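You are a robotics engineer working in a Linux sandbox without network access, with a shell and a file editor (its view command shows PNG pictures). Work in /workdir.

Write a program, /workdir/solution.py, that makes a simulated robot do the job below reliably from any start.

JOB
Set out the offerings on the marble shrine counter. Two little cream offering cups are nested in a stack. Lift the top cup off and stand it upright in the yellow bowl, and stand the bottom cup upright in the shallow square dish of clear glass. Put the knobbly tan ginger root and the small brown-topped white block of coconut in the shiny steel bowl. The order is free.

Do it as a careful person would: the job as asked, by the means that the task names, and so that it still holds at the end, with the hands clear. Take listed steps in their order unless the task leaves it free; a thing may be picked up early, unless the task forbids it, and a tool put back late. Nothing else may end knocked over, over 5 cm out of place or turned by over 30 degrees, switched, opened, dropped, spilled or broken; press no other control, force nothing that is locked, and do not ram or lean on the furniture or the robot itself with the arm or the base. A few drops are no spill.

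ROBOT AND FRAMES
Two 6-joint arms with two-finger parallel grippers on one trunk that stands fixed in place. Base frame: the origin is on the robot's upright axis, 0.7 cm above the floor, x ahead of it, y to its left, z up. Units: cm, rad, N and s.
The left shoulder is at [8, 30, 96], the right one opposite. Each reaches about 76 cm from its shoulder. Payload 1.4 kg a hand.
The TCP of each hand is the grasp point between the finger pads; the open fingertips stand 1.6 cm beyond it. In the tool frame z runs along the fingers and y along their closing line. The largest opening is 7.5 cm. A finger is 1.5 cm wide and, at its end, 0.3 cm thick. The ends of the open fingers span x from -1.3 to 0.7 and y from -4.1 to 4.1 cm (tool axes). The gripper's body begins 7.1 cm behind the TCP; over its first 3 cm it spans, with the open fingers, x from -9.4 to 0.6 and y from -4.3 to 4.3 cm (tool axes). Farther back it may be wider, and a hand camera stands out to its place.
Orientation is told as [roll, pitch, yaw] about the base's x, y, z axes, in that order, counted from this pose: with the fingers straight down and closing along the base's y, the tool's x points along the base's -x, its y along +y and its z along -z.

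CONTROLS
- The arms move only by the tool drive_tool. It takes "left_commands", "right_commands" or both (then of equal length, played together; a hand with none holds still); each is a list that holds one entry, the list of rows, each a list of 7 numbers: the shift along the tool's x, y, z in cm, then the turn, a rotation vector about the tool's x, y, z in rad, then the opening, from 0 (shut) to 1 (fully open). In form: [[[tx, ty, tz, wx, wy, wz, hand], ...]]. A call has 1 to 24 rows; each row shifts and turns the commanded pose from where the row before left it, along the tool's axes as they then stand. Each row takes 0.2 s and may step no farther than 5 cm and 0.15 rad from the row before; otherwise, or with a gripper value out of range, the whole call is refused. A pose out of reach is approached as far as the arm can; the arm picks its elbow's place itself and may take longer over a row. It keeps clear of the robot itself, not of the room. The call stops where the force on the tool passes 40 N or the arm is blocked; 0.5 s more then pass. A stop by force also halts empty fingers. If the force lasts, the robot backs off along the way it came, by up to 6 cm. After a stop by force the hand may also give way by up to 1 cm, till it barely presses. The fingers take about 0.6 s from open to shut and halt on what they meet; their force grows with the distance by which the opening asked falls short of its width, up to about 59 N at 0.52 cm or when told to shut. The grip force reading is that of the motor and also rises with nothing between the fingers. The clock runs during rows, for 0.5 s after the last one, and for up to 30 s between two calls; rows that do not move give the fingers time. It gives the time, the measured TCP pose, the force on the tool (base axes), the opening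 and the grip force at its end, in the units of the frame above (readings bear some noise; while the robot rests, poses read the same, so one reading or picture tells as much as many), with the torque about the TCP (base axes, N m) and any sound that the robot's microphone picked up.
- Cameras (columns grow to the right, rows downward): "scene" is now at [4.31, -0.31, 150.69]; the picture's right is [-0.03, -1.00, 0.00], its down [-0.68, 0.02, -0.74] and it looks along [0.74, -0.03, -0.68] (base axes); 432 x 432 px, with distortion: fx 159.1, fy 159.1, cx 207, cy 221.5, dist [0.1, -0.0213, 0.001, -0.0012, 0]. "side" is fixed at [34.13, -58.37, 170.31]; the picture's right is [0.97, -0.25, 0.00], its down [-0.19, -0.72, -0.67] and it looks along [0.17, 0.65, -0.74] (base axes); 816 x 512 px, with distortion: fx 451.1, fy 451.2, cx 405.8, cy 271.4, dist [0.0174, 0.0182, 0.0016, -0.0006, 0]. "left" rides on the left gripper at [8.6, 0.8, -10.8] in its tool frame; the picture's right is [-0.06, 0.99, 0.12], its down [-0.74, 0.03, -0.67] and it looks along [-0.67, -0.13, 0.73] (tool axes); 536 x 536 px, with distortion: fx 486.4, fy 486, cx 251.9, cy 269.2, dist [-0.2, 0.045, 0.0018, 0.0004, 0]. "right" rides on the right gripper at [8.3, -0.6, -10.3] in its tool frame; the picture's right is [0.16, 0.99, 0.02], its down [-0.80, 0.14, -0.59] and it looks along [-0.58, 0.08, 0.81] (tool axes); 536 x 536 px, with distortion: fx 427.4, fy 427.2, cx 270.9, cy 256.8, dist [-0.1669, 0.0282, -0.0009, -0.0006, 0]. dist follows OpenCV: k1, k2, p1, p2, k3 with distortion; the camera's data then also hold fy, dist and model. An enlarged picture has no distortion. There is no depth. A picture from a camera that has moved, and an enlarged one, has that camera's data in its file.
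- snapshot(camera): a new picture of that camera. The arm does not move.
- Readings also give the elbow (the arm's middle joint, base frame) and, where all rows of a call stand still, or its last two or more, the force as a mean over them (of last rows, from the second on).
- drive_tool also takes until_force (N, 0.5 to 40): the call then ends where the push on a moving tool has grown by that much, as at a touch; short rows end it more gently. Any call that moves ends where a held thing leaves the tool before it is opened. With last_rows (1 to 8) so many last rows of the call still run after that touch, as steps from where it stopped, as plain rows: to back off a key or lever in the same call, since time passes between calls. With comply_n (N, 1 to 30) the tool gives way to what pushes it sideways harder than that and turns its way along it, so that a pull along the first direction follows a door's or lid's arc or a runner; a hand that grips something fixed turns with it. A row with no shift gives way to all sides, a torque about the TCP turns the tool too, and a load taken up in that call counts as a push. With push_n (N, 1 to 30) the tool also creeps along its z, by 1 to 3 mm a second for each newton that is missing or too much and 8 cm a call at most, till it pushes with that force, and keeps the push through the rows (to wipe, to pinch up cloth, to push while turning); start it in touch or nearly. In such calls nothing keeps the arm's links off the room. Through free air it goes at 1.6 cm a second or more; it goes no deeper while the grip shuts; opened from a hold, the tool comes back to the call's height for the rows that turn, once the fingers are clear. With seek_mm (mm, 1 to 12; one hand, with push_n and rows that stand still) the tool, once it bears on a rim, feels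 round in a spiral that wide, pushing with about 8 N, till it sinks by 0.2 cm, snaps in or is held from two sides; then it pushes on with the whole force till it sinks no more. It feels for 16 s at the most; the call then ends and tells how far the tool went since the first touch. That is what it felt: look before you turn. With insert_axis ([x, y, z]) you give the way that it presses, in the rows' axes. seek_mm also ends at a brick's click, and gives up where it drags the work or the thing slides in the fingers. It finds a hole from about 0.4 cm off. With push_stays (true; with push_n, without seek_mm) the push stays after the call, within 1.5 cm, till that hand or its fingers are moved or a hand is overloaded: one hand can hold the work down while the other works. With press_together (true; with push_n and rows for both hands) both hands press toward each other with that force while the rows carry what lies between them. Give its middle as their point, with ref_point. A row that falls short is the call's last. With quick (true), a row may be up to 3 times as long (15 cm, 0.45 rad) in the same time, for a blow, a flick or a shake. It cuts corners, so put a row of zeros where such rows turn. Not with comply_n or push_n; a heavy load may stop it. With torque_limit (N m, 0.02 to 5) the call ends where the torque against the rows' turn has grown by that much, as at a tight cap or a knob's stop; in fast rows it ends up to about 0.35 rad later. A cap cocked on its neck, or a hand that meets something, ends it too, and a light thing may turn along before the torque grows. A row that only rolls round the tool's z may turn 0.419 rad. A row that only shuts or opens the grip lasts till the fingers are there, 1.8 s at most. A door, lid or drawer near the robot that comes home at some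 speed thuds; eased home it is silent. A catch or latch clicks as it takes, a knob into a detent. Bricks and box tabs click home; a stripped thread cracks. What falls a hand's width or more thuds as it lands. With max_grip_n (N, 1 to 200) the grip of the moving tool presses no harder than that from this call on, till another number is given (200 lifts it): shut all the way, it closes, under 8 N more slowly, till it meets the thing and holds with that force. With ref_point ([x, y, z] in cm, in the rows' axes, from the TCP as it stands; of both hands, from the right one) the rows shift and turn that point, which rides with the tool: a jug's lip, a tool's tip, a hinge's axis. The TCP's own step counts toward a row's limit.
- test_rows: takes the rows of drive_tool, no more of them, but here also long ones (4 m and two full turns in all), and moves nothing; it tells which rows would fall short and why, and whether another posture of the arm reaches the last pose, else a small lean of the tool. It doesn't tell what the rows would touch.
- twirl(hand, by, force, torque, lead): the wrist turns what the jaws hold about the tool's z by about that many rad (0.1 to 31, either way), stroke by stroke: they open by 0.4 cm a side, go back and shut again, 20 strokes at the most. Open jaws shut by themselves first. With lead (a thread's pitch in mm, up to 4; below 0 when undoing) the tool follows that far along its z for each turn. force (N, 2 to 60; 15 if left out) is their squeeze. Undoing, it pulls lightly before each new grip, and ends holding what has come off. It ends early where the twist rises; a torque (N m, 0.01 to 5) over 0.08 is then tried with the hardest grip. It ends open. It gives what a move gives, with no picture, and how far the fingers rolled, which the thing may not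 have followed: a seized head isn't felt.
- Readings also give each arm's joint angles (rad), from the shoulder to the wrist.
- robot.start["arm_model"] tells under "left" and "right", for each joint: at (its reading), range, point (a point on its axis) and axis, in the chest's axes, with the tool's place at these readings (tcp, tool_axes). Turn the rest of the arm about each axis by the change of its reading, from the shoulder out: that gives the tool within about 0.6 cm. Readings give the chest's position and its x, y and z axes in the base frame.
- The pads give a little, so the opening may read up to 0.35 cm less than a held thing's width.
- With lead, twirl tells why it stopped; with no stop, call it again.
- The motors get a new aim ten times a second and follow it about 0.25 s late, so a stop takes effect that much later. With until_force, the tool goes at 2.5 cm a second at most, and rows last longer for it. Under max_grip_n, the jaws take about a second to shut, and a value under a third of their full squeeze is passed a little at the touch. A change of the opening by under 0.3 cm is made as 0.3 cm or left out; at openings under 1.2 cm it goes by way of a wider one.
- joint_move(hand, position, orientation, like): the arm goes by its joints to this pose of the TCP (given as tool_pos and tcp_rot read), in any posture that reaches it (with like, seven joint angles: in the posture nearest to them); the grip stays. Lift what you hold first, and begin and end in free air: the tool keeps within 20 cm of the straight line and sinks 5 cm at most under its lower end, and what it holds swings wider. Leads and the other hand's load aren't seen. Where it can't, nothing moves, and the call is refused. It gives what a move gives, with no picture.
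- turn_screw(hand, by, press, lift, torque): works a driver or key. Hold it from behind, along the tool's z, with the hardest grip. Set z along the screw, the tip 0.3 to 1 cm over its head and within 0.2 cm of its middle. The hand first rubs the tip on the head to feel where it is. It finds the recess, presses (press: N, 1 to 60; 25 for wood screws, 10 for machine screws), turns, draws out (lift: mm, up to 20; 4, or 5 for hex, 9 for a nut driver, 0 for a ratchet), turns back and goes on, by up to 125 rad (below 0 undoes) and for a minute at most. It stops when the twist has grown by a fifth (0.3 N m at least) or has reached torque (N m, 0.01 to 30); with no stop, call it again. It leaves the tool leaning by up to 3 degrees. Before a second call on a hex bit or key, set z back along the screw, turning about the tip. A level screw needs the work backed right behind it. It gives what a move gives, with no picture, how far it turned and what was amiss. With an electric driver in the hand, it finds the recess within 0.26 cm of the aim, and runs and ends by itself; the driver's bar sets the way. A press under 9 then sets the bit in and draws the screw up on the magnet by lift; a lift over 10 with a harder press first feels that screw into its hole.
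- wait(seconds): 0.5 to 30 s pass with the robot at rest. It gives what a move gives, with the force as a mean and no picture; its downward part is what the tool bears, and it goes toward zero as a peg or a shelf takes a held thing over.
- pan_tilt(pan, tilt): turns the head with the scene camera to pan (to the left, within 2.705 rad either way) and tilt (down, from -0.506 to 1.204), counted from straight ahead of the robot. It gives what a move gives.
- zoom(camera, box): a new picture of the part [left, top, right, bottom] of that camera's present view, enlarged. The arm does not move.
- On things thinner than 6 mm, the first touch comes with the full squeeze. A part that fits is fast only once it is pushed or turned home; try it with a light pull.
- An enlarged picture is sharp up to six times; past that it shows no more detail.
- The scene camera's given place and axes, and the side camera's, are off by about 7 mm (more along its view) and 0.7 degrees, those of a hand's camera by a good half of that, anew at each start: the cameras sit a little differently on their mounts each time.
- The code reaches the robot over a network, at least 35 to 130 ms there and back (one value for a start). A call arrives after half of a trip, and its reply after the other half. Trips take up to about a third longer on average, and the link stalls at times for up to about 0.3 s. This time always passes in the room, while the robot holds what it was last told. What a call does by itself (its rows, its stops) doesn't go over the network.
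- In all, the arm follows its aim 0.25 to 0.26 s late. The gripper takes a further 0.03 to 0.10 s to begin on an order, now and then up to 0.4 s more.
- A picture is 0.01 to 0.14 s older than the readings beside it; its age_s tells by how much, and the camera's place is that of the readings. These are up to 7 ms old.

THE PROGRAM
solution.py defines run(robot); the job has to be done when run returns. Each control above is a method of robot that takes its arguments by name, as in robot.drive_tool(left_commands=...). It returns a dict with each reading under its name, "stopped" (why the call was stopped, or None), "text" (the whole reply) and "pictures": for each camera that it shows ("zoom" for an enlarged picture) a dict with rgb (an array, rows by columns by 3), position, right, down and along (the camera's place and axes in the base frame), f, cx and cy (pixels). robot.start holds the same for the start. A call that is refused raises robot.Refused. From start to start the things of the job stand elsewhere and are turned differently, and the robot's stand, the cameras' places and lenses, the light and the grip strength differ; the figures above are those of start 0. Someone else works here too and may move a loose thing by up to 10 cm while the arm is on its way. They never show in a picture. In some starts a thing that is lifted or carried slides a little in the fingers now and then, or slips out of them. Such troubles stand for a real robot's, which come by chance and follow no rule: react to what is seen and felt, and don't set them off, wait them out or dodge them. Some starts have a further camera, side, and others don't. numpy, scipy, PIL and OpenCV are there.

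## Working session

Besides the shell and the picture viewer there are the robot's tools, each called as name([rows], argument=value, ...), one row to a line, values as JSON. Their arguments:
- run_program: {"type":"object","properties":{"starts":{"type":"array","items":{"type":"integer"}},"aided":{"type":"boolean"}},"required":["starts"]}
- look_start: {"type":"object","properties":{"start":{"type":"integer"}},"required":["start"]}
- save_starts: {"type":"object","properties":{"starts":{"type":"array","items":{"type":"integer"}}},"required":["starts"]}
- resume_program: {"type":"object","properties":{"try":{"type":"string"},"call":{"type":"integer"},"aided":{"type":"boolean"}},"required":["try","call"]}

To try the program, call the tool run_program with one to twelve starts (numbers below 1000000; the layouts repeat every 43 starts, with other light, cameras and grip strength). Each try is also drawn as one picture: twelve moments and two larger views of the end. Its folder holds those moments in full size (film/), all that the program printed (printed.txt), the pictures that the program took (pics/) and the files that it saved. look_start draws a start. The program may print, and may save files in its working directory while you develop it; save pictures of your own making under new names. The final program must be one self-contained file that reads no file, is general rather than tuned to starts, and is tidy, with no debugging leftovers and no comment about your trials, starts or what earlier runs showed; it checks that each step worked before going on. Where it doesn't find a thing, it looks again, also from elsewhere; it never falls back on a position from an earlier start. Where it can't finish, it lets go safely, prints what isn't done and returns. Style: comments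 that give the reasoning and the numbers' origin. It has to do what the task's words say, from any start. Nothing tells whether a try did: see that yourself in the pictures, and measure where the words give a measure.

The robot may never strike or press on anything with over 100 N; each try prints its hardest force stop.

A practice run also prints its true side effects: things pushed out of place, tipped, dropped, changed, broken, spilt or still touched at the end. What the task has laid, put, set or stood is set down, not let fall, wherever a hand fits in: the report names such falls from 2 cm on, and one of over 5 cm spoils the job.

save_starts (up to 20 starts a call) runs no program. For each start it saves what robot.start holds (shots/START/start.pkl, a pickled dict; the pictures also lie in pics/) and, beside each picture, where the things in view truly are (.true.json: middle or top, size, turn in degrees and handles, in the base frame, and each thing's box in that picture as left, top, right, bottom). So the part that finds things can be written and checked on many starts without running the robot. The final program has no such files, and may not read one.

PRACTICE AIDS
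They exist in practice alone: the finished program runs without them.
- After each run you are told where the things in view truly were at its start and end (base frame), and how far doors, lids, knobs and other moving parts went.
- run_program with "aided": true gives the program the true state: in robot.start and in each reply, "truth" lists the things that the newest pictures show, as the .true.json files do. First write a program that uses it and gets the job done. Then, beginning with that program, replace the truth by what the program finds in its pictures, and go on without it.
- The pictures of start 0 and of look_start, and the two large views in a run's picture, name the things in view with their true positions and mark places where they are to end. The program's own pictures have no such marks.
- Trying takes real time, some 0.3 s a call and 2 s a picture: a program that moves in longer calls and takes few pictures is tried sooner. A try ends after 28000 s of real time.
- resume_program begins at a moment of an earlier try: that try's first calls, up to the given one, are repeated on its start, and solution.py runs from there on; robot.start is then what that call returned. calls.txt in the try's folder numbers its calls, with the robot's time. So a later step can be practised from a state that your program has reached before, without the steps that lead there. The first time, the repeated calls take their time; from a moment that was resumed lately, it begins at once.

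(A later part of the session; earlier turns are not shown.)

```bash
cd /workdir/dev; cat parts/60_job.py
```

```text
# ------------------------------------------------------------------- the job

TRIES = 12  # moves for each thing: a cup that slips and topples takes up to four, and may do so again
HALT = 7.0  # the cost of setting a thing down on the way: that of a cup that is let go 1.4 cm too high
# A hand reaches a bowl's floor up to 66 cm from its arm's swivel. From there it stops ever shorter, at FAR
# by 1.6 cm and soon after by 4, so a bowl that stands farther off is drawn nearer.
FAR = 73.0
ASTRAY = 4.3  # a bowl has to end within 5 cm of its place; this allows for errors of sight and a nudge


class Scene:
    """What stands where on the counter, as the head camera last saw it."""

    def __init__(self, robot, arms):
        self.robot, self.arms = robot, arms
        self.wide = Picture.of(robot.snapshot(camera="scene")["pictures"]["scene"])
        # One picture gives no distances: the top is first taken to be as high as the shoulders,
        # and then moved along the sight lines till the two bowls come out at their size.
        z, eye = arms[0].base[2], self.wide.position[2]
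        yaw = counter_heading(self.wide, bearing(self.wide.axes[:, 2]), z)
        self.counter = find_counter([self.wide], yaw, z, 3, arms)
        pictures = self.enlargements()
        survey = Survey(pictures, self.counter, arms)
        bowls = [survey.find(kind, self.counter.middle) for kind in BOWLS]
        scale = np.mean([max(found, key=lambda bowl: bowl.score).scale for found in bowls if found] or [1.0])
        self.counter = find_counter(pictures, yaw, eye - (eye - z) / scale, 8, arms)
        # While the cups are nested, "top cup" stands for the stack and there is no "bottom cup".
        self.things = {kind: Thing(kind, self.counter.middle) for kind in (*VESSELS, *FOODS)}
        self.things["top cup"] = Thing("stack", self.counter.middle)
        self.missing = set(self.things)  # those whose place isn't known, or that are in a hand
        self.ornaments, self.chart, self.first = [], None, None
        self.review(pictures)

    def enlargements(self, middles=np.linspace(-SPAN, SPAN, 6), reach=SURROUND + 1):
        """Enlarged pictures of the stretches of the counter that lie within `reach` cm of these middles."""
        counter, pictures = self.counter, []
        for along in middles:
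            corners = [counter.leftward * (along + aside) + counter.inward * depth + counter.z * UP
                       for aside in (-reach, reach) for depth in (counter.front - 6, counter.back + 8)]
            uv = self.wide.project(np.array(corners)).clip(0, self.wide.rgb.shape[1::-1])
            if np.ptp(uv, axis=0).min() > 12:
                box = np.r_[uv.min(0), uv.max(0)].astype(int).tolist()
                pictures.append(Picture.of(self.robot.zoom(camera="scene", box=box)["pictures"]["zoom"]))
        return pictures

    def known(self, *but):
        return [thing for name, thing in self.things.items() if name not in (*but, *self.missing)]

    def vessel_round(self, thing):
        """The name of the vessel that a thing is in, or None."""
        for name in VESSELS.keys() - self.missing:
            vessel = self.things[name]
            if vessel.shape.radii(vessel.inward(thing.middle)) < vessel.shape.top[-2, 0] - 1:
                return name
        return None

    def is_home(self, name):
        if name not in self.things or name not in HOMES or name in self.missing:
            return False
        return self.vessel_round(self.things[name]) == HOMES[name] and (name in FOODS or self.things[name].upright)

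    def review(self, pictures=None, handled=None):
        """Look over the whole counter, with the arms out of the way, and find everything anew.

        A thing that was `handled` but not delivered may now rest in another way, so it is searched for afresh.
        """
        survey = Survey(pictures or self.enlargements(), self.counter, self.arms, self.first)
        self.first = self.first or survey
        # The best known go first, so that a lost cup isn't taken for its twin.
        order = sorted(self.things, key=lambda name: 0.5 if name == handled else name in self.missing)
        self.missing |= {handled} - {None}
        if "top cup" in self.missing and "bottom cup" in self.things:
            self.check_nesting(survey)
        for name in order:
            if name in self.things:
                self.seek(survey, name)
        self.ornaments = survey.ornaments(self.known())
        self.chart = survey.chart(self.known())

    def glance(self, place, sought=None, but=None):
        """Look past the arm at what stands about a place, for someone may have moved it. Is `sought` seen?"""
        survey = Survey(self.enlargements([place @ self.counter.leftward], 24), self.counter, self.arms, self.first)
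        seen = {}
        for name, thing in self.things.items():
            watched = name not in (but, *self.missing) and not self.is_home(name) and survey.edges.shows(thing)
            # The arm's shadow weakens an outline, so here three quarters of the usual score will do.
            if name == sought or watched and survey.refit(thing).score < 0.75:
                seen[name] = self.seek(survey, name)
                if name in self.missing:
                    raise Setback(f"the {VESSELS.get(name, name)} is no longer where it was")
        return seen.get(sought)

    def check_nesting(self, survey):
        """A top cup that is lost may have dropped back into the other."""
        cup = self.things["bottom cup"]
        stack = survey.refit(Thing("stack", cup.place, cup.axes, cup.scale))
        if stack.score > max(1, survey.refit(cup).score):
            del self.things["bottom cup"]
            self.things["top cup"] = stack
            self.missing -= {"top cup", "bottom cup"}

    def candidates(self, survey, name):
        """Lists of matches for a thing: first those at its last place, then those anywhere."""
        last = self.things[name]
        if name not in self.missing:
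            vessel = name in HOMES and self.vessel_round(last)
            yield survey.find_in(last.kind, self.things[vessel]) if vessel else [survey.refit(last)]
        found = survey.find(last.kind, last.middle, self.known(name) + self.ornaments)
        if last.kind in RESTS:
            taken = {self.vessel_round(other) for other in self.known(name) if other.kind == last.kind}
            for vessel in VESSELS.keys() - taken - self.missing:
                found += survey.find_in(last.kind, self.things[vessel])
        # If both cups are lost, a match goes to the one that was last seen nearer to it.
        rivals = [self.things[other] for other in self.missing - {name} if self.things[other].kind == last.kind]
        yield [thing for thing in found
               if all(length(thing.middle - last.middle) < length(thing.middle - rival.middle) for rival in rivals)]

    def seek(self, survey, name):
        """Find a thing anew, and tell whether it is seen. If not, it is missing, unless its place is hidden.

        A score of 1 is enough for a match, and one of 1.1 to look no farther.
        """
        last, found = self.things[name], []

        def merit(thing):  # a match as and where the thing was counts for more than a stray one
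            expected = thing.upright == last.upright and length(thing.middle - last.middle) < 2
            return thing.score + 0.25 * (expected and name not in self.missing) - 0.1 * (not thing.upright)

        for matches in self.candidates(survey, name):
            found += matches
            if any(thing.score > 1.1 for thing in found):
                break
        best = max(found, key=merit, default=None)
        # A bowl's wall may hide what is behind it, and a food that was let go in it; a cup in it must show.
        excused = (name not in self.missing and not (last.kind == "cup" and self.vessel_round(last))
                   and not survey.edges.shows(last, self.known(name)))
        if best and (best.score > 1.1 if excused else merit(best) > 1):
            self.things[name] = best
            self.missing.discard(name)
            return True
        if not excused:
            self.missing.add(name)
        return False

    def spots_in_home(self, name, arm):
        """Places for a thing on its vessel's floor, and what each costs."""
        home = self.things[HOMES[name]]
        way = bearing(home.place - arm.base)
        if name in FOODS:  # to one side, so that both lie on the floor; in a far bowl, on the near slope
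            short, aside = combinations((-1.2, 0, 1.2, 2.2, 3.0, 3.6, 4.2), (-1.6, 0, 1.6))
            costs = 0.05 * short ** 2 + 1.2 * ((aside == 0) & (short < 2))
        else:
            room = home.shape.top[1, 0] * home.scale - SHAPES["cup"].wall[0, 0]
            short, aside = combinations(np.array([-0.5, -0.25, 0, 0.25, 0.5, 0.75, 0.95]) * room, [0.0])
            costs = 3 * (short / room) ** 2
        spots = (home.at_height(home.shape.floor) - short[:, None] * heading(way)
                 + aside[:, None] * heading(way + np.pi / 2))
        return spots, costs

    def reach_to(self, places):
        return np.min([length((places - arm.base - arm.shift) * LEVEL) for arm in self.arms], 0)

    def spots_for_bowl(self, name, origin, step):
        """Places for a bowl `step` cm before its origin, and what each costs: they are to be near and roomy."""
        bowl = self.things[name]
        spots = origin - step * heading(self.counter.yaw + np.radians(np.arange(-60, 61, 15)))
        rims = (bowl.rim()[:, None] + spots - bowl.place) * LEVEL + (self.counter.z + 1) * UP
        gaps = np.min([other.distance(rims) for other in self.known(name) + self.ornaments], (0, 1))
        return spots, 2 * self.reach_to(spots) + np.maximum(4 - gaps, 0) ** 2

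    def free_spots(self, arms, near):
        """Bare places on the counter, in the head's view, that these arms reach well, and what each costs."""
        counter, obstacles = self.counter, self.known() + self.ornaments
        # They stay about the things of the job, for a white ornament farther off may have gone unnoticed.
        ends = [thing.place @ counter.leftward for thing in self.things.values()]
        along, depth = combinations(np.arange(min(ends) - 15, max(ends) + 15, 2.5),
                                    np.arange(counter.front + 6, counter.back - 6, 2.5))
        spots = along[:, None] * counter.leftward + depth[:, None] * counter.inward + counter.z * UP
        sight_lines = spots + np.linspace(0, 10, 4)[:, None, None] * unit(self.wide.position - spots)
        gaps = np.min([thing.distance(sight_lines) for thing in obstacles], (0, 1))
        costs = 0.01 * length(spots - near) + np.maximum(5.5 - gaps, 0) ** 2
        for arm in arms:
            axes = orientation(bearing(spots - arm.base), 42 * DEGREE)
            costs += Planner(arm, counter, obstacles).strain(spots + 2.2 * UP, axes, FULL_OPENING).clip(0, 30)
            costs += (np.maximum(length(spots - arm.base) - 50, 0) / 6) ** 2
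        best = np.argsort(costs)[:4]
        return spots[best], costs[best]


class Job:
    """The steps of the work. One arm moves at a time, while the other is folded."""

    def __init__(self, robot):
        self.arms = [Arm(robot, hand) for hand in SIDES]
        self.troubles = Setback, robot.Refused
        for arm in self.arms:
            # The hands start below the top and near its edge: they come straight up, then fold.
            position, axes = arm.pose()
            raised = np.array([min(position[0], 37.5), position[1], max(position[2], 100.5)])
            arm.follow([arm.joints(raised, axes), arm.folded()])
        self.scene = Scene(robot, self.arms)
        self.drawn = set()  # bowls that were drawn nearer, and may come no farther

    def planner(self, arm, *but):
        return Planner(arm, self.scene.counter, self.scene.known(*but) + self.scene.ornaments)

    def confirm(self, arm, name, doubt=0.35):
        """Look from the hand: is the thing within about `doubt` cm of its place? If so, that is refined.

        Gives None where the counter's edge or another thing hides it, so that the hand can't tell.
        """
        edges, thing = arm.look(self.scene.chart), self.scene.things[name]
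        eye = edges.picture.position
        if eye[2] < self.scene.counter.z:
            return None
        nearer = [other for other in self.scene.known(name, "glass")
                  if length(other.middle - eye) - other.shape.radius < length(thing.middle - eye)]
        yaw = 0.08 if thing.kind in FOODS or not thing.upright else 0.02 * thing.shape.square
        seen = Edges(edges.picture, edges.hidden | covered(edges.picture, nearer)).fit(
            thing, shift=(doubt, doubt, 0.1), twist=(0, 0, yaw), soft=6)
        # Veins alone match under a third of an outline; of a part of one, they may match half.
        if not Edges(edges.picture, ~edges.picture.valid).shows(thing, nearer) and seen.score < 0.55:
            return None
        if seen.score < 0.33:
            return False
        too_high = (seen.place - thing.place) * UP  # it stands on the counter, so this is the hand's error
        arm.shift = arm.shift - too_high
        self.scene.things[name] = seen.moved(-too_high)
        return True

    def sight(self, arm, name, doubt):
        """A thing's place as the hand's camera refines it; the step ends if the thing has gone."""
        if self.confirm(arm, name, doubt) is False:
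            raise Setback(f"the {VESSELS.get(name, name)} is no longer where it was")
        return self.scene.things[name]

    def pick(self, arm, name, grasp, spots):
        """Take a thing up, with a grasp that suits the spots where it is to go."""
        scene = self.scene
        arm.opening = FULL_OPENING
        self.planner(arm).go_to_see(grasp.position + 7 * UP, grasp.axes, 7)
        offset = grasp.position - scene.things[name].place
        thing = self.sight(arm, name, 0.35)
        scene.glance(grasp.position, but=name)
        grasp = self.planner(arm, name).transfer(thing, *spots)[1] or grasp._replace(position=thing.place + offset)
        arm.opening = grasp.opening
        self.planner(arm).go(arm.nearest(grasp.position + 3.2 * up_the_pads(grasp.axes), grasp.axes))
        thing = self.pinch(arm, name, grasp, grasp.position - thing.place)
        position, axes = arm.pose()
        scene.things[name] = lifted(thing)
        scene.missing.add(name)
        if thing.kind == "stack":
            scene.things["bottom cup"] = Thing("cup", thing.place, thing.axes, thing.scale)
            self.part_cups(arm)
        arm.follow([arm.nearest(position + rise * UP, axes) for rise in (2, 4.2)], pace=1.0)  # over a cup's rim
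        arm.look(scene.chart)

    def pinch(self, arm, name, grasp, offset):
        """Come down to `offset` from the thing's place, by sight, and shut the fingers. Gives the thing."""
        thing = self.sight(arm, name, 0.25)
        for _ in range(5):
            if arm.held:
                arm.release()
            for _ in range(4):
                arm.settle(arm.nearest(thing.place + offset, grasp.axes))
                # From down here the camera sees the flat foods edge-on, which tells little but their height.
                thing = self.sight(arm, name, 0.05 if name in FOODS else 0.15)
                if length(thing.place + offset - arm.pose()[0]) < (0.25 if thing.kind == "stack" else 0.35):
                    break
            if not arm.take(lifted(thing), grasp.width):
                raise Setback(f"the fingers missed the {name}")
            if thing.kind != "stack" or self.holds_top_cup(arm, thing):
                break
        return thing

    def holds_top_cup(self, arm, stack):
        """Are the shut fingertips seen well below the top rim, yet not past the other, 1.2 cm below it?

        The arm may tremble by half a centimetre while the fingers move. The tips' last millimetre is rounded off.
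        """
        position, axes = arm.pose()
        picture = arm.photo().moved(position, axes)
        seen = Edges(picture, ~picture.valid).fit(stack, (0.25, 0.25, 0.3), (0.03, 0.03, 0), soft=5)
        return 0.7 < (seen.at_height(4.8) - position - axes @ CORNER)[2] < 1.3

    def part_cups(self, arm):
        """Nested cups cling, and jam anew if they tilt. So the top one rises in three small stages, till its
        foot is at the other's rim, and halts at each till the other is seen to stand on the counter."""
        (position, axes), lower = arm.pose(), self.scene.things["bottom cup"]
        for rise in (0.8, 1.6, 2.5):
            for _ in range(8):
                arm.settle(arm.nearest(position + rise * UP, axes), 0.2, 4)
                arm.pause(2.5)
                picture = arm.photo().moved(*arm.pose())
                edges = Edges(picture, ~picture.valid)
                seen = max((edges.fit(lower.moved(height * UP), (0.25, 0.25, 0.1), (0.04, 0.04, 0), soft=4)
                            for height in np.arange(0, rise + 0.1, 0.4)), key=lambda cup: cup.score)
                # A cup that hangs askew, or has slid aside, matches no better than the veins do.
                plain = seen.score > 0.38
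                # A clinging cup has risen with the hand; the fit's errors grow as the camera rises.
                clings = plain and seen.middle[2] > lower.middle[2] + 0.22 + 0.13 * rise
                if plain and not clings and seen.axes[2, 2] > np.cos(2 * rise * DEGREE):
                    break
            if clings:
                arm.settle(arm.nearest(position, axes), 0.2, 2)
                arm.release()
                raise Setback("the cups don't come apart")

    def landing(self, arm, spots):
        landing = self.planner(arm).landing(arm.held, arm.width(), *spots)
        if landing.position is None:
            raise Setback(f"the {arm.hand} hand can't set its load down there")
        return landing

    def bring_home(self, arm, name):
        """Carry the load over its vessel, checking from before it and from above that it is still there."""
        scene, home = self.scene, HOMES[name]
        last_seen = np.full(3, np.inf)
        for rise in (1, 3, 5, 7):  # from higher up, the load hides less of the vessel
            landing, vessel = self.landing(arm, scene.spots_in_home(name, arm)), scene.things[home]
            self.planner(arm).go_to_see(landing.above + rise * UP, landing.axes, 11)
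            seen = self.confirm(arm, home) or scene.glance(vessel.place, home)
            if not seen or length(scene.things[home].place - vessel.place) > 1.5:
                continue
            # From above, little of the vessel may be in view; then a second look from here decides.
            unmoved, last_seen = length(scene.things[home].place - last_seen) < 1, scene.things[home].place
            self.planner(arm).go(arm.nearest(landing.above, landing.axes))
            if self.confirm(arm, home, 0.25) or unmoved:
                return self.set_down(arm, name, self.landing(arm, scene.spots_in_home(name, arm)))
        raise Setback(f"the {VESSELS[home]} is no longer where it was")

    def put_on_counter(self, arm, name, spots):
        landing = self.landing(arm, spots)
        self.planner(arm).go(arm.nearest(landing.above + UP, landing.axes))
        arm.look(self.scene.chart)
        self.set_down(arm, name, self.landing(arm, spots))

    def set_down(self, arm, name, landing):
        """Lower the load, let go and rise.

        A cup is lowered till it is felt to stand. The bowls are light and tip if their wall is pressed, so
        a food, or a cup whose stand the hand can't reach, is taken to its place by sight alone.
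        """
        arm.settle(arm.nearest(landing.position + 1.2 * UP, landing.axes), 0.2, 2)
        if name in FOODS or landing.fall > 0.5:
            arm.settle(arm.nearest(landing.position + 0.1 * UP, landing.axes), 0.2, 2)
        else:
            arm.touch_down(landing.position, landing.axes, 0.3 if landing.fall else 1.5)
        self.scene.things[name] = arm.load().levelled(landing.spot[2])
        self.scene.missing.discard(name)
        arm.release()
        way_up = np.linspace(arm.pose()[0], landing.above, 3)[1:]
        arm.follow([arm.nearest(place, landing.axes) for place in way_up], pace=1.2)

    def plan(self, name):
        """The grasp and the arm for a thing, and the spots on the counter if it is to halt there first."""
        scene, thing = self.scene, self.scene.things[name]
        first, last = (min(self.arms, key=lambda arm: length(end.place - arm.base))
                       for end in (thing, scene.things[HOMES[name]]))

        def option(arm, start, halt=None, surcharge=0.0):
            cost, grasp = self.planner(arm, name).transfer(start, *(halt or scene.spots_in_home(name, arm)))
            return cost + surcharge, grasp, arm, halt

        if name in FOODS or thing.upright:
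            options = [option(arm, thing) for arm in self.arms]
            if min(cost for cost, *_ in options) > HALT:
                # The arm that is nearer to the thing may pass it to the one that is nearer to its vessel.
                halt, load = scene.free_spots({first, last}, thing.place), lifted(thing)
                onward = option(last, load.moved(halt[0][0] - load.underside))[0]
                options.append(option(first, thing, halt, min(onward, 99) + HALT))
        else:  # near its shoulder and the counter's edge, a hand can tilt most either way to stand a cup up
            options = [option(arm, thing, scene.free_spots([arm], arm.base), HALT * (arm is not last))
                       for arm in self.arms]
        _, grasp, arm, halt = min(options, key=lambda plan: plan[0])
        if not grasp:
            raise Setback(f"there is no way to take the {name}")
        return grasp, arm, halt

    def move(self, name):
        """Take a thing home, or a step toward it, and see from the head how that went."""
        grasp, arm, halt = self.plan(name)
        scene, delivered = self.scene, False
        try:
            self.pick(arm, name, grasp, halt or scene.spots_in_home(name, arm))
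            if halt:
                self.put_on_counter(arm, name, halt)
            else:
                self.bring_home(arm, name)
                delivered = True
        except self.troubles as trouble:
            print(f"Moving the {name}: {trouble}.")
            if name in scene.missing:  # the search for it begins under the hand
                scene.things[name] = scene.things[name].moved(arm.pose()[0] - scene.things[name].middle)
            self.back_off(arm, name)
        self.fold(arm)
        scene.review(handled=None if delivered else name)

    def draw_bowl(self, name):
        """Draw a bowl nearer, yet not out of its place. The pinch shifts it by up to a centimetre."""
        origin = self.scene.things[name].place
        for step in (3.3, 2.3, 1.3):
            self.move_bowl(name, self.scene.spots_for_bowl(name, origin, step))
            if name not in self.drawn or length(self.scene.things[name].place - origin) < ASTRAY:
                break

    def move_bowl(self, name, spots):
        """Take a bowl by its rim to one of these spots, and see from the head how that went."""
        def option(arm):
            return *self.planner(arm, name).haul(self.scene.things[name], *spots), arm

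        _, poses, arm = min(map(option, self.arms), key=lambda plan: plan[0])
        if not poses:
            raise Setback("no hand gets at its rim")
        try:
            arm.opening = RIM_OPENING
            for back in (15, 6):  # from the first it can point down at the marble; the second is a last check
                self.planner(arm).go_to_see(poses[0][0] + 4 * UP, poses[0][1], back)
                bowl = self.sight(arm, name, 0.35)
            self.scene.glance(bowl.place, but=name)
            poses = option(arm)[1]  # only now is the hand's error known
            if not poses:
                raise Setback(f"the {arm.hand} hand doesn't get at its rim")
            self.haul(arm, poses)
            self.drawn.add(name)
        except self.troubles as trouble:
            print(f"Moving the {VESSELS[name]}: {trouble}.")
            self.back_off(arm, name)
        self.fold(arm)
        self.scene.review()

    def haul(self, arm, poses):
        """Pinch a bowl's rim at the first of these poses, and take it through the others a centimetre up."""
        position, axes = poses[0]
        self.planner(arm).go(arm.nearest(position + 4 * up_the_pads(axes), axes))
        arm.settle(arm.nearest(position, axes), 0.25, 3)
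        try:
            arm.grip(0)
            if not 0.1 < arm.width() < 2:  # the wall and its curve keep the pads about half a centimetre apart
                raise Setback("the fingers missed its rim")
            sag = (arm.pose()[0] - position) * UP  # the arm gives as it takes the weight, and so grips deeper
            arm.follow([arm.nearest(place + sag + UP, axes) for place, axes in poses], pace=0.7)
            arm.settle(arm.nearest(poses[-1][0] + sag, poses[-1][1]), 0.25, 3)
        finally:
            arm.release(RIM_OPENING)
            position, axes = arm.pose()
            arm.follow([arm.nearest(position + rise * up_the_pads(axes), axes) for rise in (2, 4)], pace=1.2)

    def back_off(self, arm, name):
        """Leave a step that failed: set the load down on bare marble, and rise over all that is loose."""
        for _ in range(2):
            if arm.held:
                with contextlib.suppress(*self.troubles):
                    self.put_on_counter(arm, name, self.scene.free_spots([arm], arm.pose()[0]))
        with contextlib.suppress(*self.troubles):
            if arm.held:
                arm.release()
            position, axes = arm.pose()
            rise = max(self.scene.counter.z + 11 - position[2], 0)
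            arm.follow([arm.nearest(position + share * rise * UP, axes) for share in (0.3, 0.6, 1)], 1.5)

    def fold(self, arm):
        """Bring an arm out of the head's view and the other arm's way."""
        for _ in range(3):
            with contextlib.suppress(*self.troubles):
                self.planner(arm).go(arm.folded())
                break
            self.back_off(arm, None)
        arm.trim = np.zeros(6)

    def search(self, names):
        """Look again for things that aren't seen: from the head, then all round from each hand."""
        scene = self.scene
        scene.review()
        for arm in self.arms:
            for aside in (-50, 0, 50):  # a hand's camera spans 60 degrees
                if names & scene.missing:
                    survey = self.hand_survey(arm, scene.counter.yaw + SIDES[arm.hand] * aside * DEGREE)
                    for name in names & scene.missing:
                        scene.seek(survey, name)
            self.fold(arm)
        if lost := sorted(VESSELS.get(name, name) for name in names & scene.missing):
            raise Setback(f"no camera shows the {' or the '.join(lost)}")

    def hand_survey(self, arm, yaw):
        """The counter as a hand sees it toward this heading, from a height that clears all but the pagodas."""
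        counter = self.scene.counter
        post = arm.base * LEVEL + 33 * counter.inward + (counter.z + 18) * UP
        arm.opening = FULL_OPENING
        self.planner(arm).go(arm.nearest(post, orientation(yaw, 30 * DEGREE)))
        edges = arm.look(self.scene.chart)
        grazing = slant(unit(edges.picture.rays(edges.picture.pixels()))) > 62 * DEGREE
        edges.picture.valid = ~grow(edges.hidden | grazing, 6)
        return Survey([edges.picture], counter, [other for other in self.arms if other is not arm])

    def work(self):
        """Move whatever isn't seen at home, the least tried first, so that one thing can make room for another."""
        scene, tries = self.scene, dict.fromkeys([*HOMES, *BOWLS], 0)
        while ready := [name for name in HOMES
                        if name in scene.things and not scene.is_home(name) and tries[name] < TRIES]:
            name = min(ready, key=tries.get)
            home = HOMES[name]
            movable = home in BOWLS and home not in self.drawn and tries[home] < TRIES // 3
            try:
                if lost := {name, home} & scene.missing:
                    self.search(lost)
                elif movable and scene.reach_to(scene.things[home].place) > FAR:
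                    self.draw_bowl(name := home)
                else:
                    self.move(name)
                tries[name] += 1
            except self.troubles as trouble:
                print(f"Moving the {VESSELS.get(name, name)}: {trouble}.")
                tries[name] += TRIES // 3  # nothing was moved, so a fourth such try would tell nothing new
                for arm in self.arms:
                    self.fold(arm)
                scene.review()
        for name, home in HOMES.items():
            if not scene.is_home(name):
                print(f"Not done: the {name} isn't seen in the {VESSELS[home]}.")


def run(robot):
    try:
        job = Job(robot)
    except (Setback, robot.Refused) as trouble:
        print(f"Nothing is done, for the counter couldn't be looked over: {trouble}.")
    else:
        job.work()
```

```bash
cd /workdir/dev; cat parts/50_plan.py
```

```text
# ------------------------------------------------------------------ planning

# Poses are ranked by costs, scaled so that 1 is as bad as letting a cup go 2 mm above its stand.
FLATTEST = 71 * DEGREE  # tilted farther from straight down, a hand at a low thing sees no marble
RIM_OPENING = 4.5  # round a bowl's wall: room for its curve, and for a good centimetre of error either way
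Grasp = namedtuple("Grasp", "cost position axes opening width held")
Landing = namedtuple("Landing", "cost position axes fall spot above")  # above: where the load clears the rim


def grips(thing):
    """Ways to pinch a thing: (point, its height over the fingertips, closing angle or None, width, cost)."""
    if thing.kind == "stack":
        # 1.2 cm of the top cup stand out, and the fingertips must stay above the lower rim.
        return [(thing.at_height(4.8), 0.95, None, CUP_WIDTH, 0.0)]
    if thing.kind == "cup" and thing.axes[2, 2] < -0.5:  # on its head: by its waist or, in a bowl, by its foot
        return [(thing.middle, 0.7, None, 4.3, 0.0), (thing.at_height(0.5), 0.7, None, 3.4, 3.0)]
    if thing.kind == "cup" and not thing.upright:  # by foot and mouth, which serves only to move it nearer
        return [(thing.middle + 0.5 * UP, 0.4, bearing(thing.axes[:, 2]), 3.5, 30.0)]
    if thing.kind == "cup":
        # The deeper the pinch, the farther the cup can slide in it before it is lost; so a shallow one is
        # taken only where the hand wouldn't otherwise reach, or would have to let go a centimetre higher.
        return [(thing.at_height(3.6), depth, None, CUP_WIDTH, cost)
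                for depth, cost in ((2.9, 0.0), (2.3, 1.5), (1.7, 6.0), (0.85, 7.5))]
    along = bearing(thing.axes[:, int(abs(thing.axes[2, 0]) > 0.5)])  # its longest level axis
    if thing.kind == "coconut":
        return [(thing.middle, 0.45, closing, np.ptp(thing.surface @ heading(closing)), cost)
                for closing, cost in ((along + np.pi / 2, 0.0), (along, 0.2))]
    # The ginger: across its waist, or else by its ends, which leaves the fingers little room in the bowl.
    return [(thing.middle, 0.75, along + np.pi / 2, 3.0, 0.0), (thing.middle, 0.75, along, 5.9, 2.0)]


def pinches(thing, way):
    """Families of tool poses that pinch a thing: (tilts to it, positions, axes, width, opening, costs)."""
    if thing.kind == "cup" and not thing.upright and thing.axes[2, 2] > -0.5:
        # On its side: across its rim or its waist, from any side that is free, with the pads' tips.
        tilts, sides = combinations(np.arange(-20, 131, 5) * DEGREE, np.arange(0, 360, 4) * DEGREE)
        axes = thing.axes @ orientation(sides, tilts)
        slants = slant(axes[..., 2])
        costs = np.where(slants < FLATTEST, 3 * (slants - 30 * DEGREE) ** 2, np.inf)
        for height, width, play, cost in ((3.6, CUP_WIDTH, 1.8, 0), (3.6, CUP_WIDTH, 1.0, 2), (1.4, 4.0, 1.4, 3)):
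            yield tilts, thing.at_height(height) - axes @ (-0.25, 0, 0.9), axes, width, width + play, cost + costs
    for point, depth, closing, width, cost in grips(thing):
        tilts, yaws = combinations(np.arange(14 * DEGREE, FLATTEST, 2 * DEGREE), way + np.arange(-80, 81, 4) * DEGREE)
        # How far the pads have to turn the thing's ends as they shut, cm.
        askew = 0 * yaws if closing is None else np.abs((yaws - closing) % np.pi - np.pi / 2) * width
        axes = orientation(yaws, tilts)
        # The point goes in the middle of the stretch that the pads have at its height.
        ahead = np.clip(depth / np.tan(2 * tilts), -0.4, 0.6)
        positions = point - depth * UP - ahead[:, None] * heading(yaws) - axes @ CORNER
        costs = np.where(askew < 1.6, cost + (askew / 0.7) ** 2 + (tilts - 40 * DEGREE) ** 2, np.inf)
        yield tilts, positions, axes, width, min(width + (1.8 if closing is None else 2.8), FULL_OPENING), costs


def rim_pinches(bowl, way, lean):
    """Tool poses that pinch a bowl's rim at either side, with the pads leaning out by `lean` more than its wall."""
    (lower_radius, lower), (radius, height) = bowl.shape.wall[-2:]
    sides, tilts = np.radians(combinations(np.r_[-96:-39:8, 40:97:8], np.r_[40:60:5, 60:73:3]))
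    outward = way + np.pi + sides
    flare = np.arctan2(radius - lower_radius, height - lower)
    along_rim = orientation(outward + np.sign(sides) * np.pi / 2, tilts)
    axes = turn((flare + lean) * heading(outward + np.pi / 2)) @ along_rim
    points = bowl.at_height(height) + bowl.scale * (radius + bowl.shape.top[-2, 0]) / 2 * heading(outward)
    return points + 0.9 * axes[..., 0], axes  # the fingertips are then 2 cm below the rim


def attitudes(held, way, in_vessel):
    """Tool axes in which an arm that points this way may let go of a load, and what each costs."""
    if held.kind in FOODS:
        yaws, tilts = combinations(np.radians(np.arange(-45, 46, 15)), np.radians(np.r_[18:48:6, 48:79:3]))
        return orientation(way + yaws, tilts), (tilts - 45 * DEGREE) ** 2
    upright = np.arctan2(-held.axes[0, 2], -held.axes[2, 2])  # the hand's tilt at which the cup is upright
    leans = np.arange(-9, 10, 3) if in_vessel else np.arange(-27, 28, 9)
    yaws, tilts = combinations(np.radians(np.arange(-45, 46, 15)), upright + np.radians(leans))
    axes = orientation(way + yaws, tilts)
    if not in_vessel:
        yaws, tilts, rolls = np.radians(combinations((-30, 0, 30), range(20, 61, 10), range(-100, 101, 20)))
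        axes = np.vstack([axes, orientation(way + yaws, tilts) @ turn(rolls[:, None] * UP)])
    # By its shape, a cup rocks back onto its foot from up to 39 degrees, and falls onto its side from up
    # to 128. A fallen cup that can't be stood up at one go is laid down crosswise to the arm, for from
    # there a quarter roll of the wrist does it.
    mouths = axes @ held.axes[:, 2]
    leans, asides = slant(-mouths) / DEGREE, np.abs(bearing(mouths @ turn(way * UP))) / DEGREE
    costs = np.where(leans < 39, (leans / 7) ** 2, 25 + ((leans - 75) / 15) ** 2 + ((asides - 80) / 20) ** 2)
    costs += (np.maximum(slant(axes[..., 2]) - FLATTEST, 0) / 0.15) ** 2
    foot_free = abs(held.axes[1, 2]) < 0.5
    steady = foot_free & (leans < 28) | (leans > 65) & (leans < 120)
    return axes[steady], costs[steady]


def lifted(thing):
    """What comes along when this thing is pinched and lifted."""
    return Thing("cup", thing.at_height(1.2), thing.axes, thing.scale) if thing.kind == "stack" else thing


class Planner:
    """Chooses poses and ways for one arm among the things that it must not touch."""

    def __init__(self, arm, counter, obstacles):
        self.arm, self.counter, self.obstacles = arm, counter, obstacles

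    def clearance(self, joints, width, load=None):
        """Least gap to the surroundings: of the fingers (with their load), and of the rest."""
        centres, radii = self.arm.balls(joints, width)
        if load:
            positions, axes = self.arm.pose_at(joints)
            centres = np.concatenate([centres, positions[:, None] + load.surface @ axes.transpose(0, 2, 1)], 1)
            radii = np.r_[radii, np.zeros(len(load.surface))]
        gaps = self.counter.distance(centres)
        for thing in self.obstacles:
            near = ((centres[..., :2] - thing.place[:2]) ** 2).sum(-1) < (thing.shape.radius + 8) ** 2
            gaps[near] = np.minimum(gaps[near], thing.distance(centres[near]))
        gaps -= radii
        return gaps[:, radii == 0].min(1), gaps[:, radii > 0].min(1)

    def strain(self, positions, axes, width):
        """A cost for standing at these poses: infinite out of reach or in touch, small where at ease.

        At ease, gaps are some three times the doubt of a place, the wrist is straight and the elbow bent.
        """
        cost = np.full(len(positions), np.inf)
        able = self.arm.reaches(positions, axes)
        if able.any():
            joints = self.arm.joints(positions[able], axes[able])
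            fingers, rest = self.clearance(joints, width)
            ease = (np.maximum(1.2 - rest, 0) ** 2 + 3 * np.maximum(0.8 - fingers, 0) ** 2
                    + 0.4 * joints[:, 4] ** 2 + 8 * np.maximum(LOWEST[2] + 0.4 - joints[:, 2], 0) ** 2)
            cost[able] = np.where(np.minimum(fingers, rest) > 0.15, ease, np.inf)
        return cost

    def grasps(self, thing):
        """The best grasp for each way of pinching and each tilt, cheapest first."""
        found = []
        for tilts, positions, axes, width, opening, costs in pinches(thing, bearing(thing.place - self.arm.base)):
            sight_lines = np.linspace(positions + axes @ self.arm.lens, thing.middle, 9)[:-2]
            sight_gaps = np.min([other.distance(sight_lines) for other in self.obstacles], (0, 1))
            costs = costs + self.strain(positions, axes, opening) + (1.5 - sight_gaps).clip(0, 1.5)
            for tilt in np.unique(tilts[np.isfinite(costs)]):
                i = np.argmin(np.where(tilts == tilt, costs, np.inf))
                held = lifted(thing).seen_from(positions[i], axes[i])
                found.append(Grasp(costs[i], positions[i], axes[i], opening, width, held))
        return sorted(found, key=lambda grasp: grasp.cost)

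    def landing(self, held, width, spots, spot_costs):
        """The best pose to let go of a load over one of these spots; its cost is infinite if there is none."""
        axes, costs = attitudes(held, bearing(spots.mean(0) - self.arm.base), spots[0, 2] > self.counter.z + 0.1)
        how, which = combinations(np.arange(len(axes)), np.arange(len(spots)))
        axes = axes[how]
        positions = spots[which] - axes @ held.middle
        points = positions[:, None] + held.surface @ axes.transpose(0, 2, 1)
        floor, rim = np.full(points.shape[:2], self.counter.z), self.counter.z + 1
        for thing in self.obstacles:
            if length(spots - thing.place).min() < 8:
                floor, rim = np.maximum(floor, thing.top_under(points)), max(rim, thing.surface[:, 2].max())
        aboves = positions + (rim + 1.5 - points[..., 2].min(1))[:, None] * UP
        positions[:, 2] += (floor - points[..., 2]).max(1)
        slides = (positions + axes @ held.middle - spots[which])[:, 2] - held.shape.height / 2
        # A food that is laid on a bowl's slope only slides down it, which is gentler than a free fall.
        per_slide, per_fall = (5.0, 5.0) if held.kind == "cup" else (1.6, 2.0)
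        costs = costs[how] + spot_costs[which] + per_slide * slides
        best = Landing(np.inf, None, None, None, None, None)
        for fall in np.arange(0, 4.5, 0.2):  # where the hand doesn't fit in it stops short, by under 5 cm
            # The last two of those 5 cm are kept for errors of sight and reach, if that can be done.
            dropped = costs + per_fall * fall + 4 * np.maximum(slides + fall - 3.0, 0) ** 2
            worth = np.flatnonzero((dropped < best.cost) & (slides + fall < 5.0))
            totals = dropped[worth] + self.strain(positions[worth] + fall * UP, axes[worth],
                                                  opening_to_release(held, width))
            if len(worth) and totals.min() < best.cost:
                i = worth[np.argmin(totals)]
                best = Landing(totals.min(), positions[i] + fall * UP, axes[i], fall, spots[which[i]], aboves[i])
        return best

    def transfer(self, thing, spots, spot_costs):
        """The grasp that goes best with a landing on one of these spots: (cost, grasp)."""
        best = np.inf, None
        for grasp in self.grasps(thing):
            if grasp.cost + 0.3 > best[0]:  # no later one can be notably better
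                break
            landing = self.landing(grasp.held, grasp.width, spots, spot_costs)
            if grasp.cost + landing.cost < best[0]:
                best = grasp.cost + landing.cost, grasp
        return best

    def rim_holds(self, bowl, way):
        """Costs, positions and axes of the pinches of a bowl's rim, each with the least lean that serves.

        Leaning pads tip the bowl up by as much, but swing the camera off the counter, so the arm stretches farther.
        """
        leans = np.radians(np.arange(0, 37, 6))
        positions, axes = map(np.array, zip(*(rim_pinches(bowl, way, lean) for lean in leans)))
        costs = np.array([self.strain(*poses, RIM_OPENING) for poses in zip(positions, axes)])
        costs += (leans[:, None] / (20 * DEGREE)) ** 2
        best = costs.argmin(0), np.arange(costs.shape[1])
        return costs[best], positions[best], axes[best]

    def haul(self, bowl, spots, spot_costs):
        """The best way to move a bowl to one of these spots: (cost, tool poses every 2 cm or less)."""
        way, best = bearing(bowl.place - self.arm.base), (np.inf, None)
        start = self.rim_holds(bowl, way)
        for spot, spot_cost in zip(spots, spot_costs):
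            steps = np.linspace(0, spot - bowl.place, 2 + int(length(spot - bowl.place) / 2))[1:]
            holds = [start] + [self.rim_holds(bowl.moved(step), way) for step in steps]
            totals = spot_cost + 3 * np.mean([costs for costs, _, _ in holds], 0)
            i = np.argmin(totals)
            if totals[i] < best[0]:
                best = totals[i], [(positions[i], axes[i]) for _, positions, axes in holds]
        return best

    def go_to_see(self, position, axes, back):
        """Go for a look at `position` from about `back` cm before it, steeply enough to see much marble."""
        yaw, width = bearing(axes[:, 1]) - np.pi / 2, max(self.arm.opening, self.arm.width())
        tilt = np.clip(np.arctan2(axes[:, 2] @ heading(yaw), -axes[2, 2]), 14 * DEGREE, 42 * DEGREE)
        backs, rises = combinations(np.linspace(back, 0, 5), np.arange(0, 10.0, 1.5))
        positions = position - backs[:, None] * heading(yaw) + rises[:, None] * UP
        joints = np.array([self.arm.nearest(p, orientation(yaw, tilt)) for p in positions])
        gaps = np.minimum(*self.clearance(joints, width, self.arm.held))
        costs = rises - backs + 20 * np.maximum((1.5 if self.arm.located else 3.0) - gaps, 0)
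        if self.arm.held:  # if it slips, it is to land on the counter
            costs += 20 * np.maximum(self.counter.front + 6 - positions @ self.counter.inward, 0)
        self.go(joints[np.argmin(costs)])

    def route(self, goal, width):
        """Joint waypoints to the goal: the shortest way, up and back as need be, that keeps clear."""
        arm, ends = self.arm, np.array([self.arm.aim, goal])
        end_places, end_axes = arm.pose_at(ends)
        end_gaps = np.minimum(*self.clearance(ends, width, arm.held))
        margin = 1.8 if arm.located else 3.0  # for sag and cut corners, and at first for the readings' error

        def leg_cost(start, end):
            joints = np.linspace(start, end, 2 + int(np.abs(end - start).max() / 0.04))
            places = arm.pose_at(joints)[0]
            # Near its ends, a way need be no clearer than they are.
            wanted = np.minimum(margin, (end_gaps + 0.2 * length(places[:, None] - end_places)).min(1) - 0.1)
            lack = np.maximum(wanted - np.minimum(*self.clearance(joints, width, arm.held)), 0).max()
            if arm.held:
                lack += 0.1 * np.maximum(self.counter.front + 4 - places @ self.counter.inward, 0).mean()
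            return length(np.diff(places, axis=0)).sum() + 40 * lack

        offsets = list(itertools.product((0, 3, 6, 10, 15), (0, 6, 13, 22)))
        firsts, lasts = ([arm.nearest(place + rise * UP - back * heading(end[0]), axes) for rise, back in offsets
                          if length((place - arm.base) * LEVEL) - back > 20 or not back]
                         for end, place, axes in zip(ends, end_places, end_axes))
        firsts = [(leg_cost(ends[0], joints), arm.pose_at(joints)[0], joints) for joints in firsts]
        lasts = [(leg_cost(joints, ends[1]), arm.pose_at(joints)[0], joints) for joints in lasts]
        pairs = [(a[0] + b[0], length(a[1] - b[1]), a[2], b[2]) for a in firsts for b in lasts]
        best, way = np.inf, None
        for cost, span, first, last in sorted(pairs, key=lambda pair: pair[0] + pair[1]):
            if cost + span < best - 0.5:
                cost += leg_cost(first, last)
                if cost < best:
                    best, way = cost, [first, last, goal]
        return way

    def go(self, goal):
        self.arm.follow(self.route(goal, max(self.arm.opening, self.arm.width())))
```

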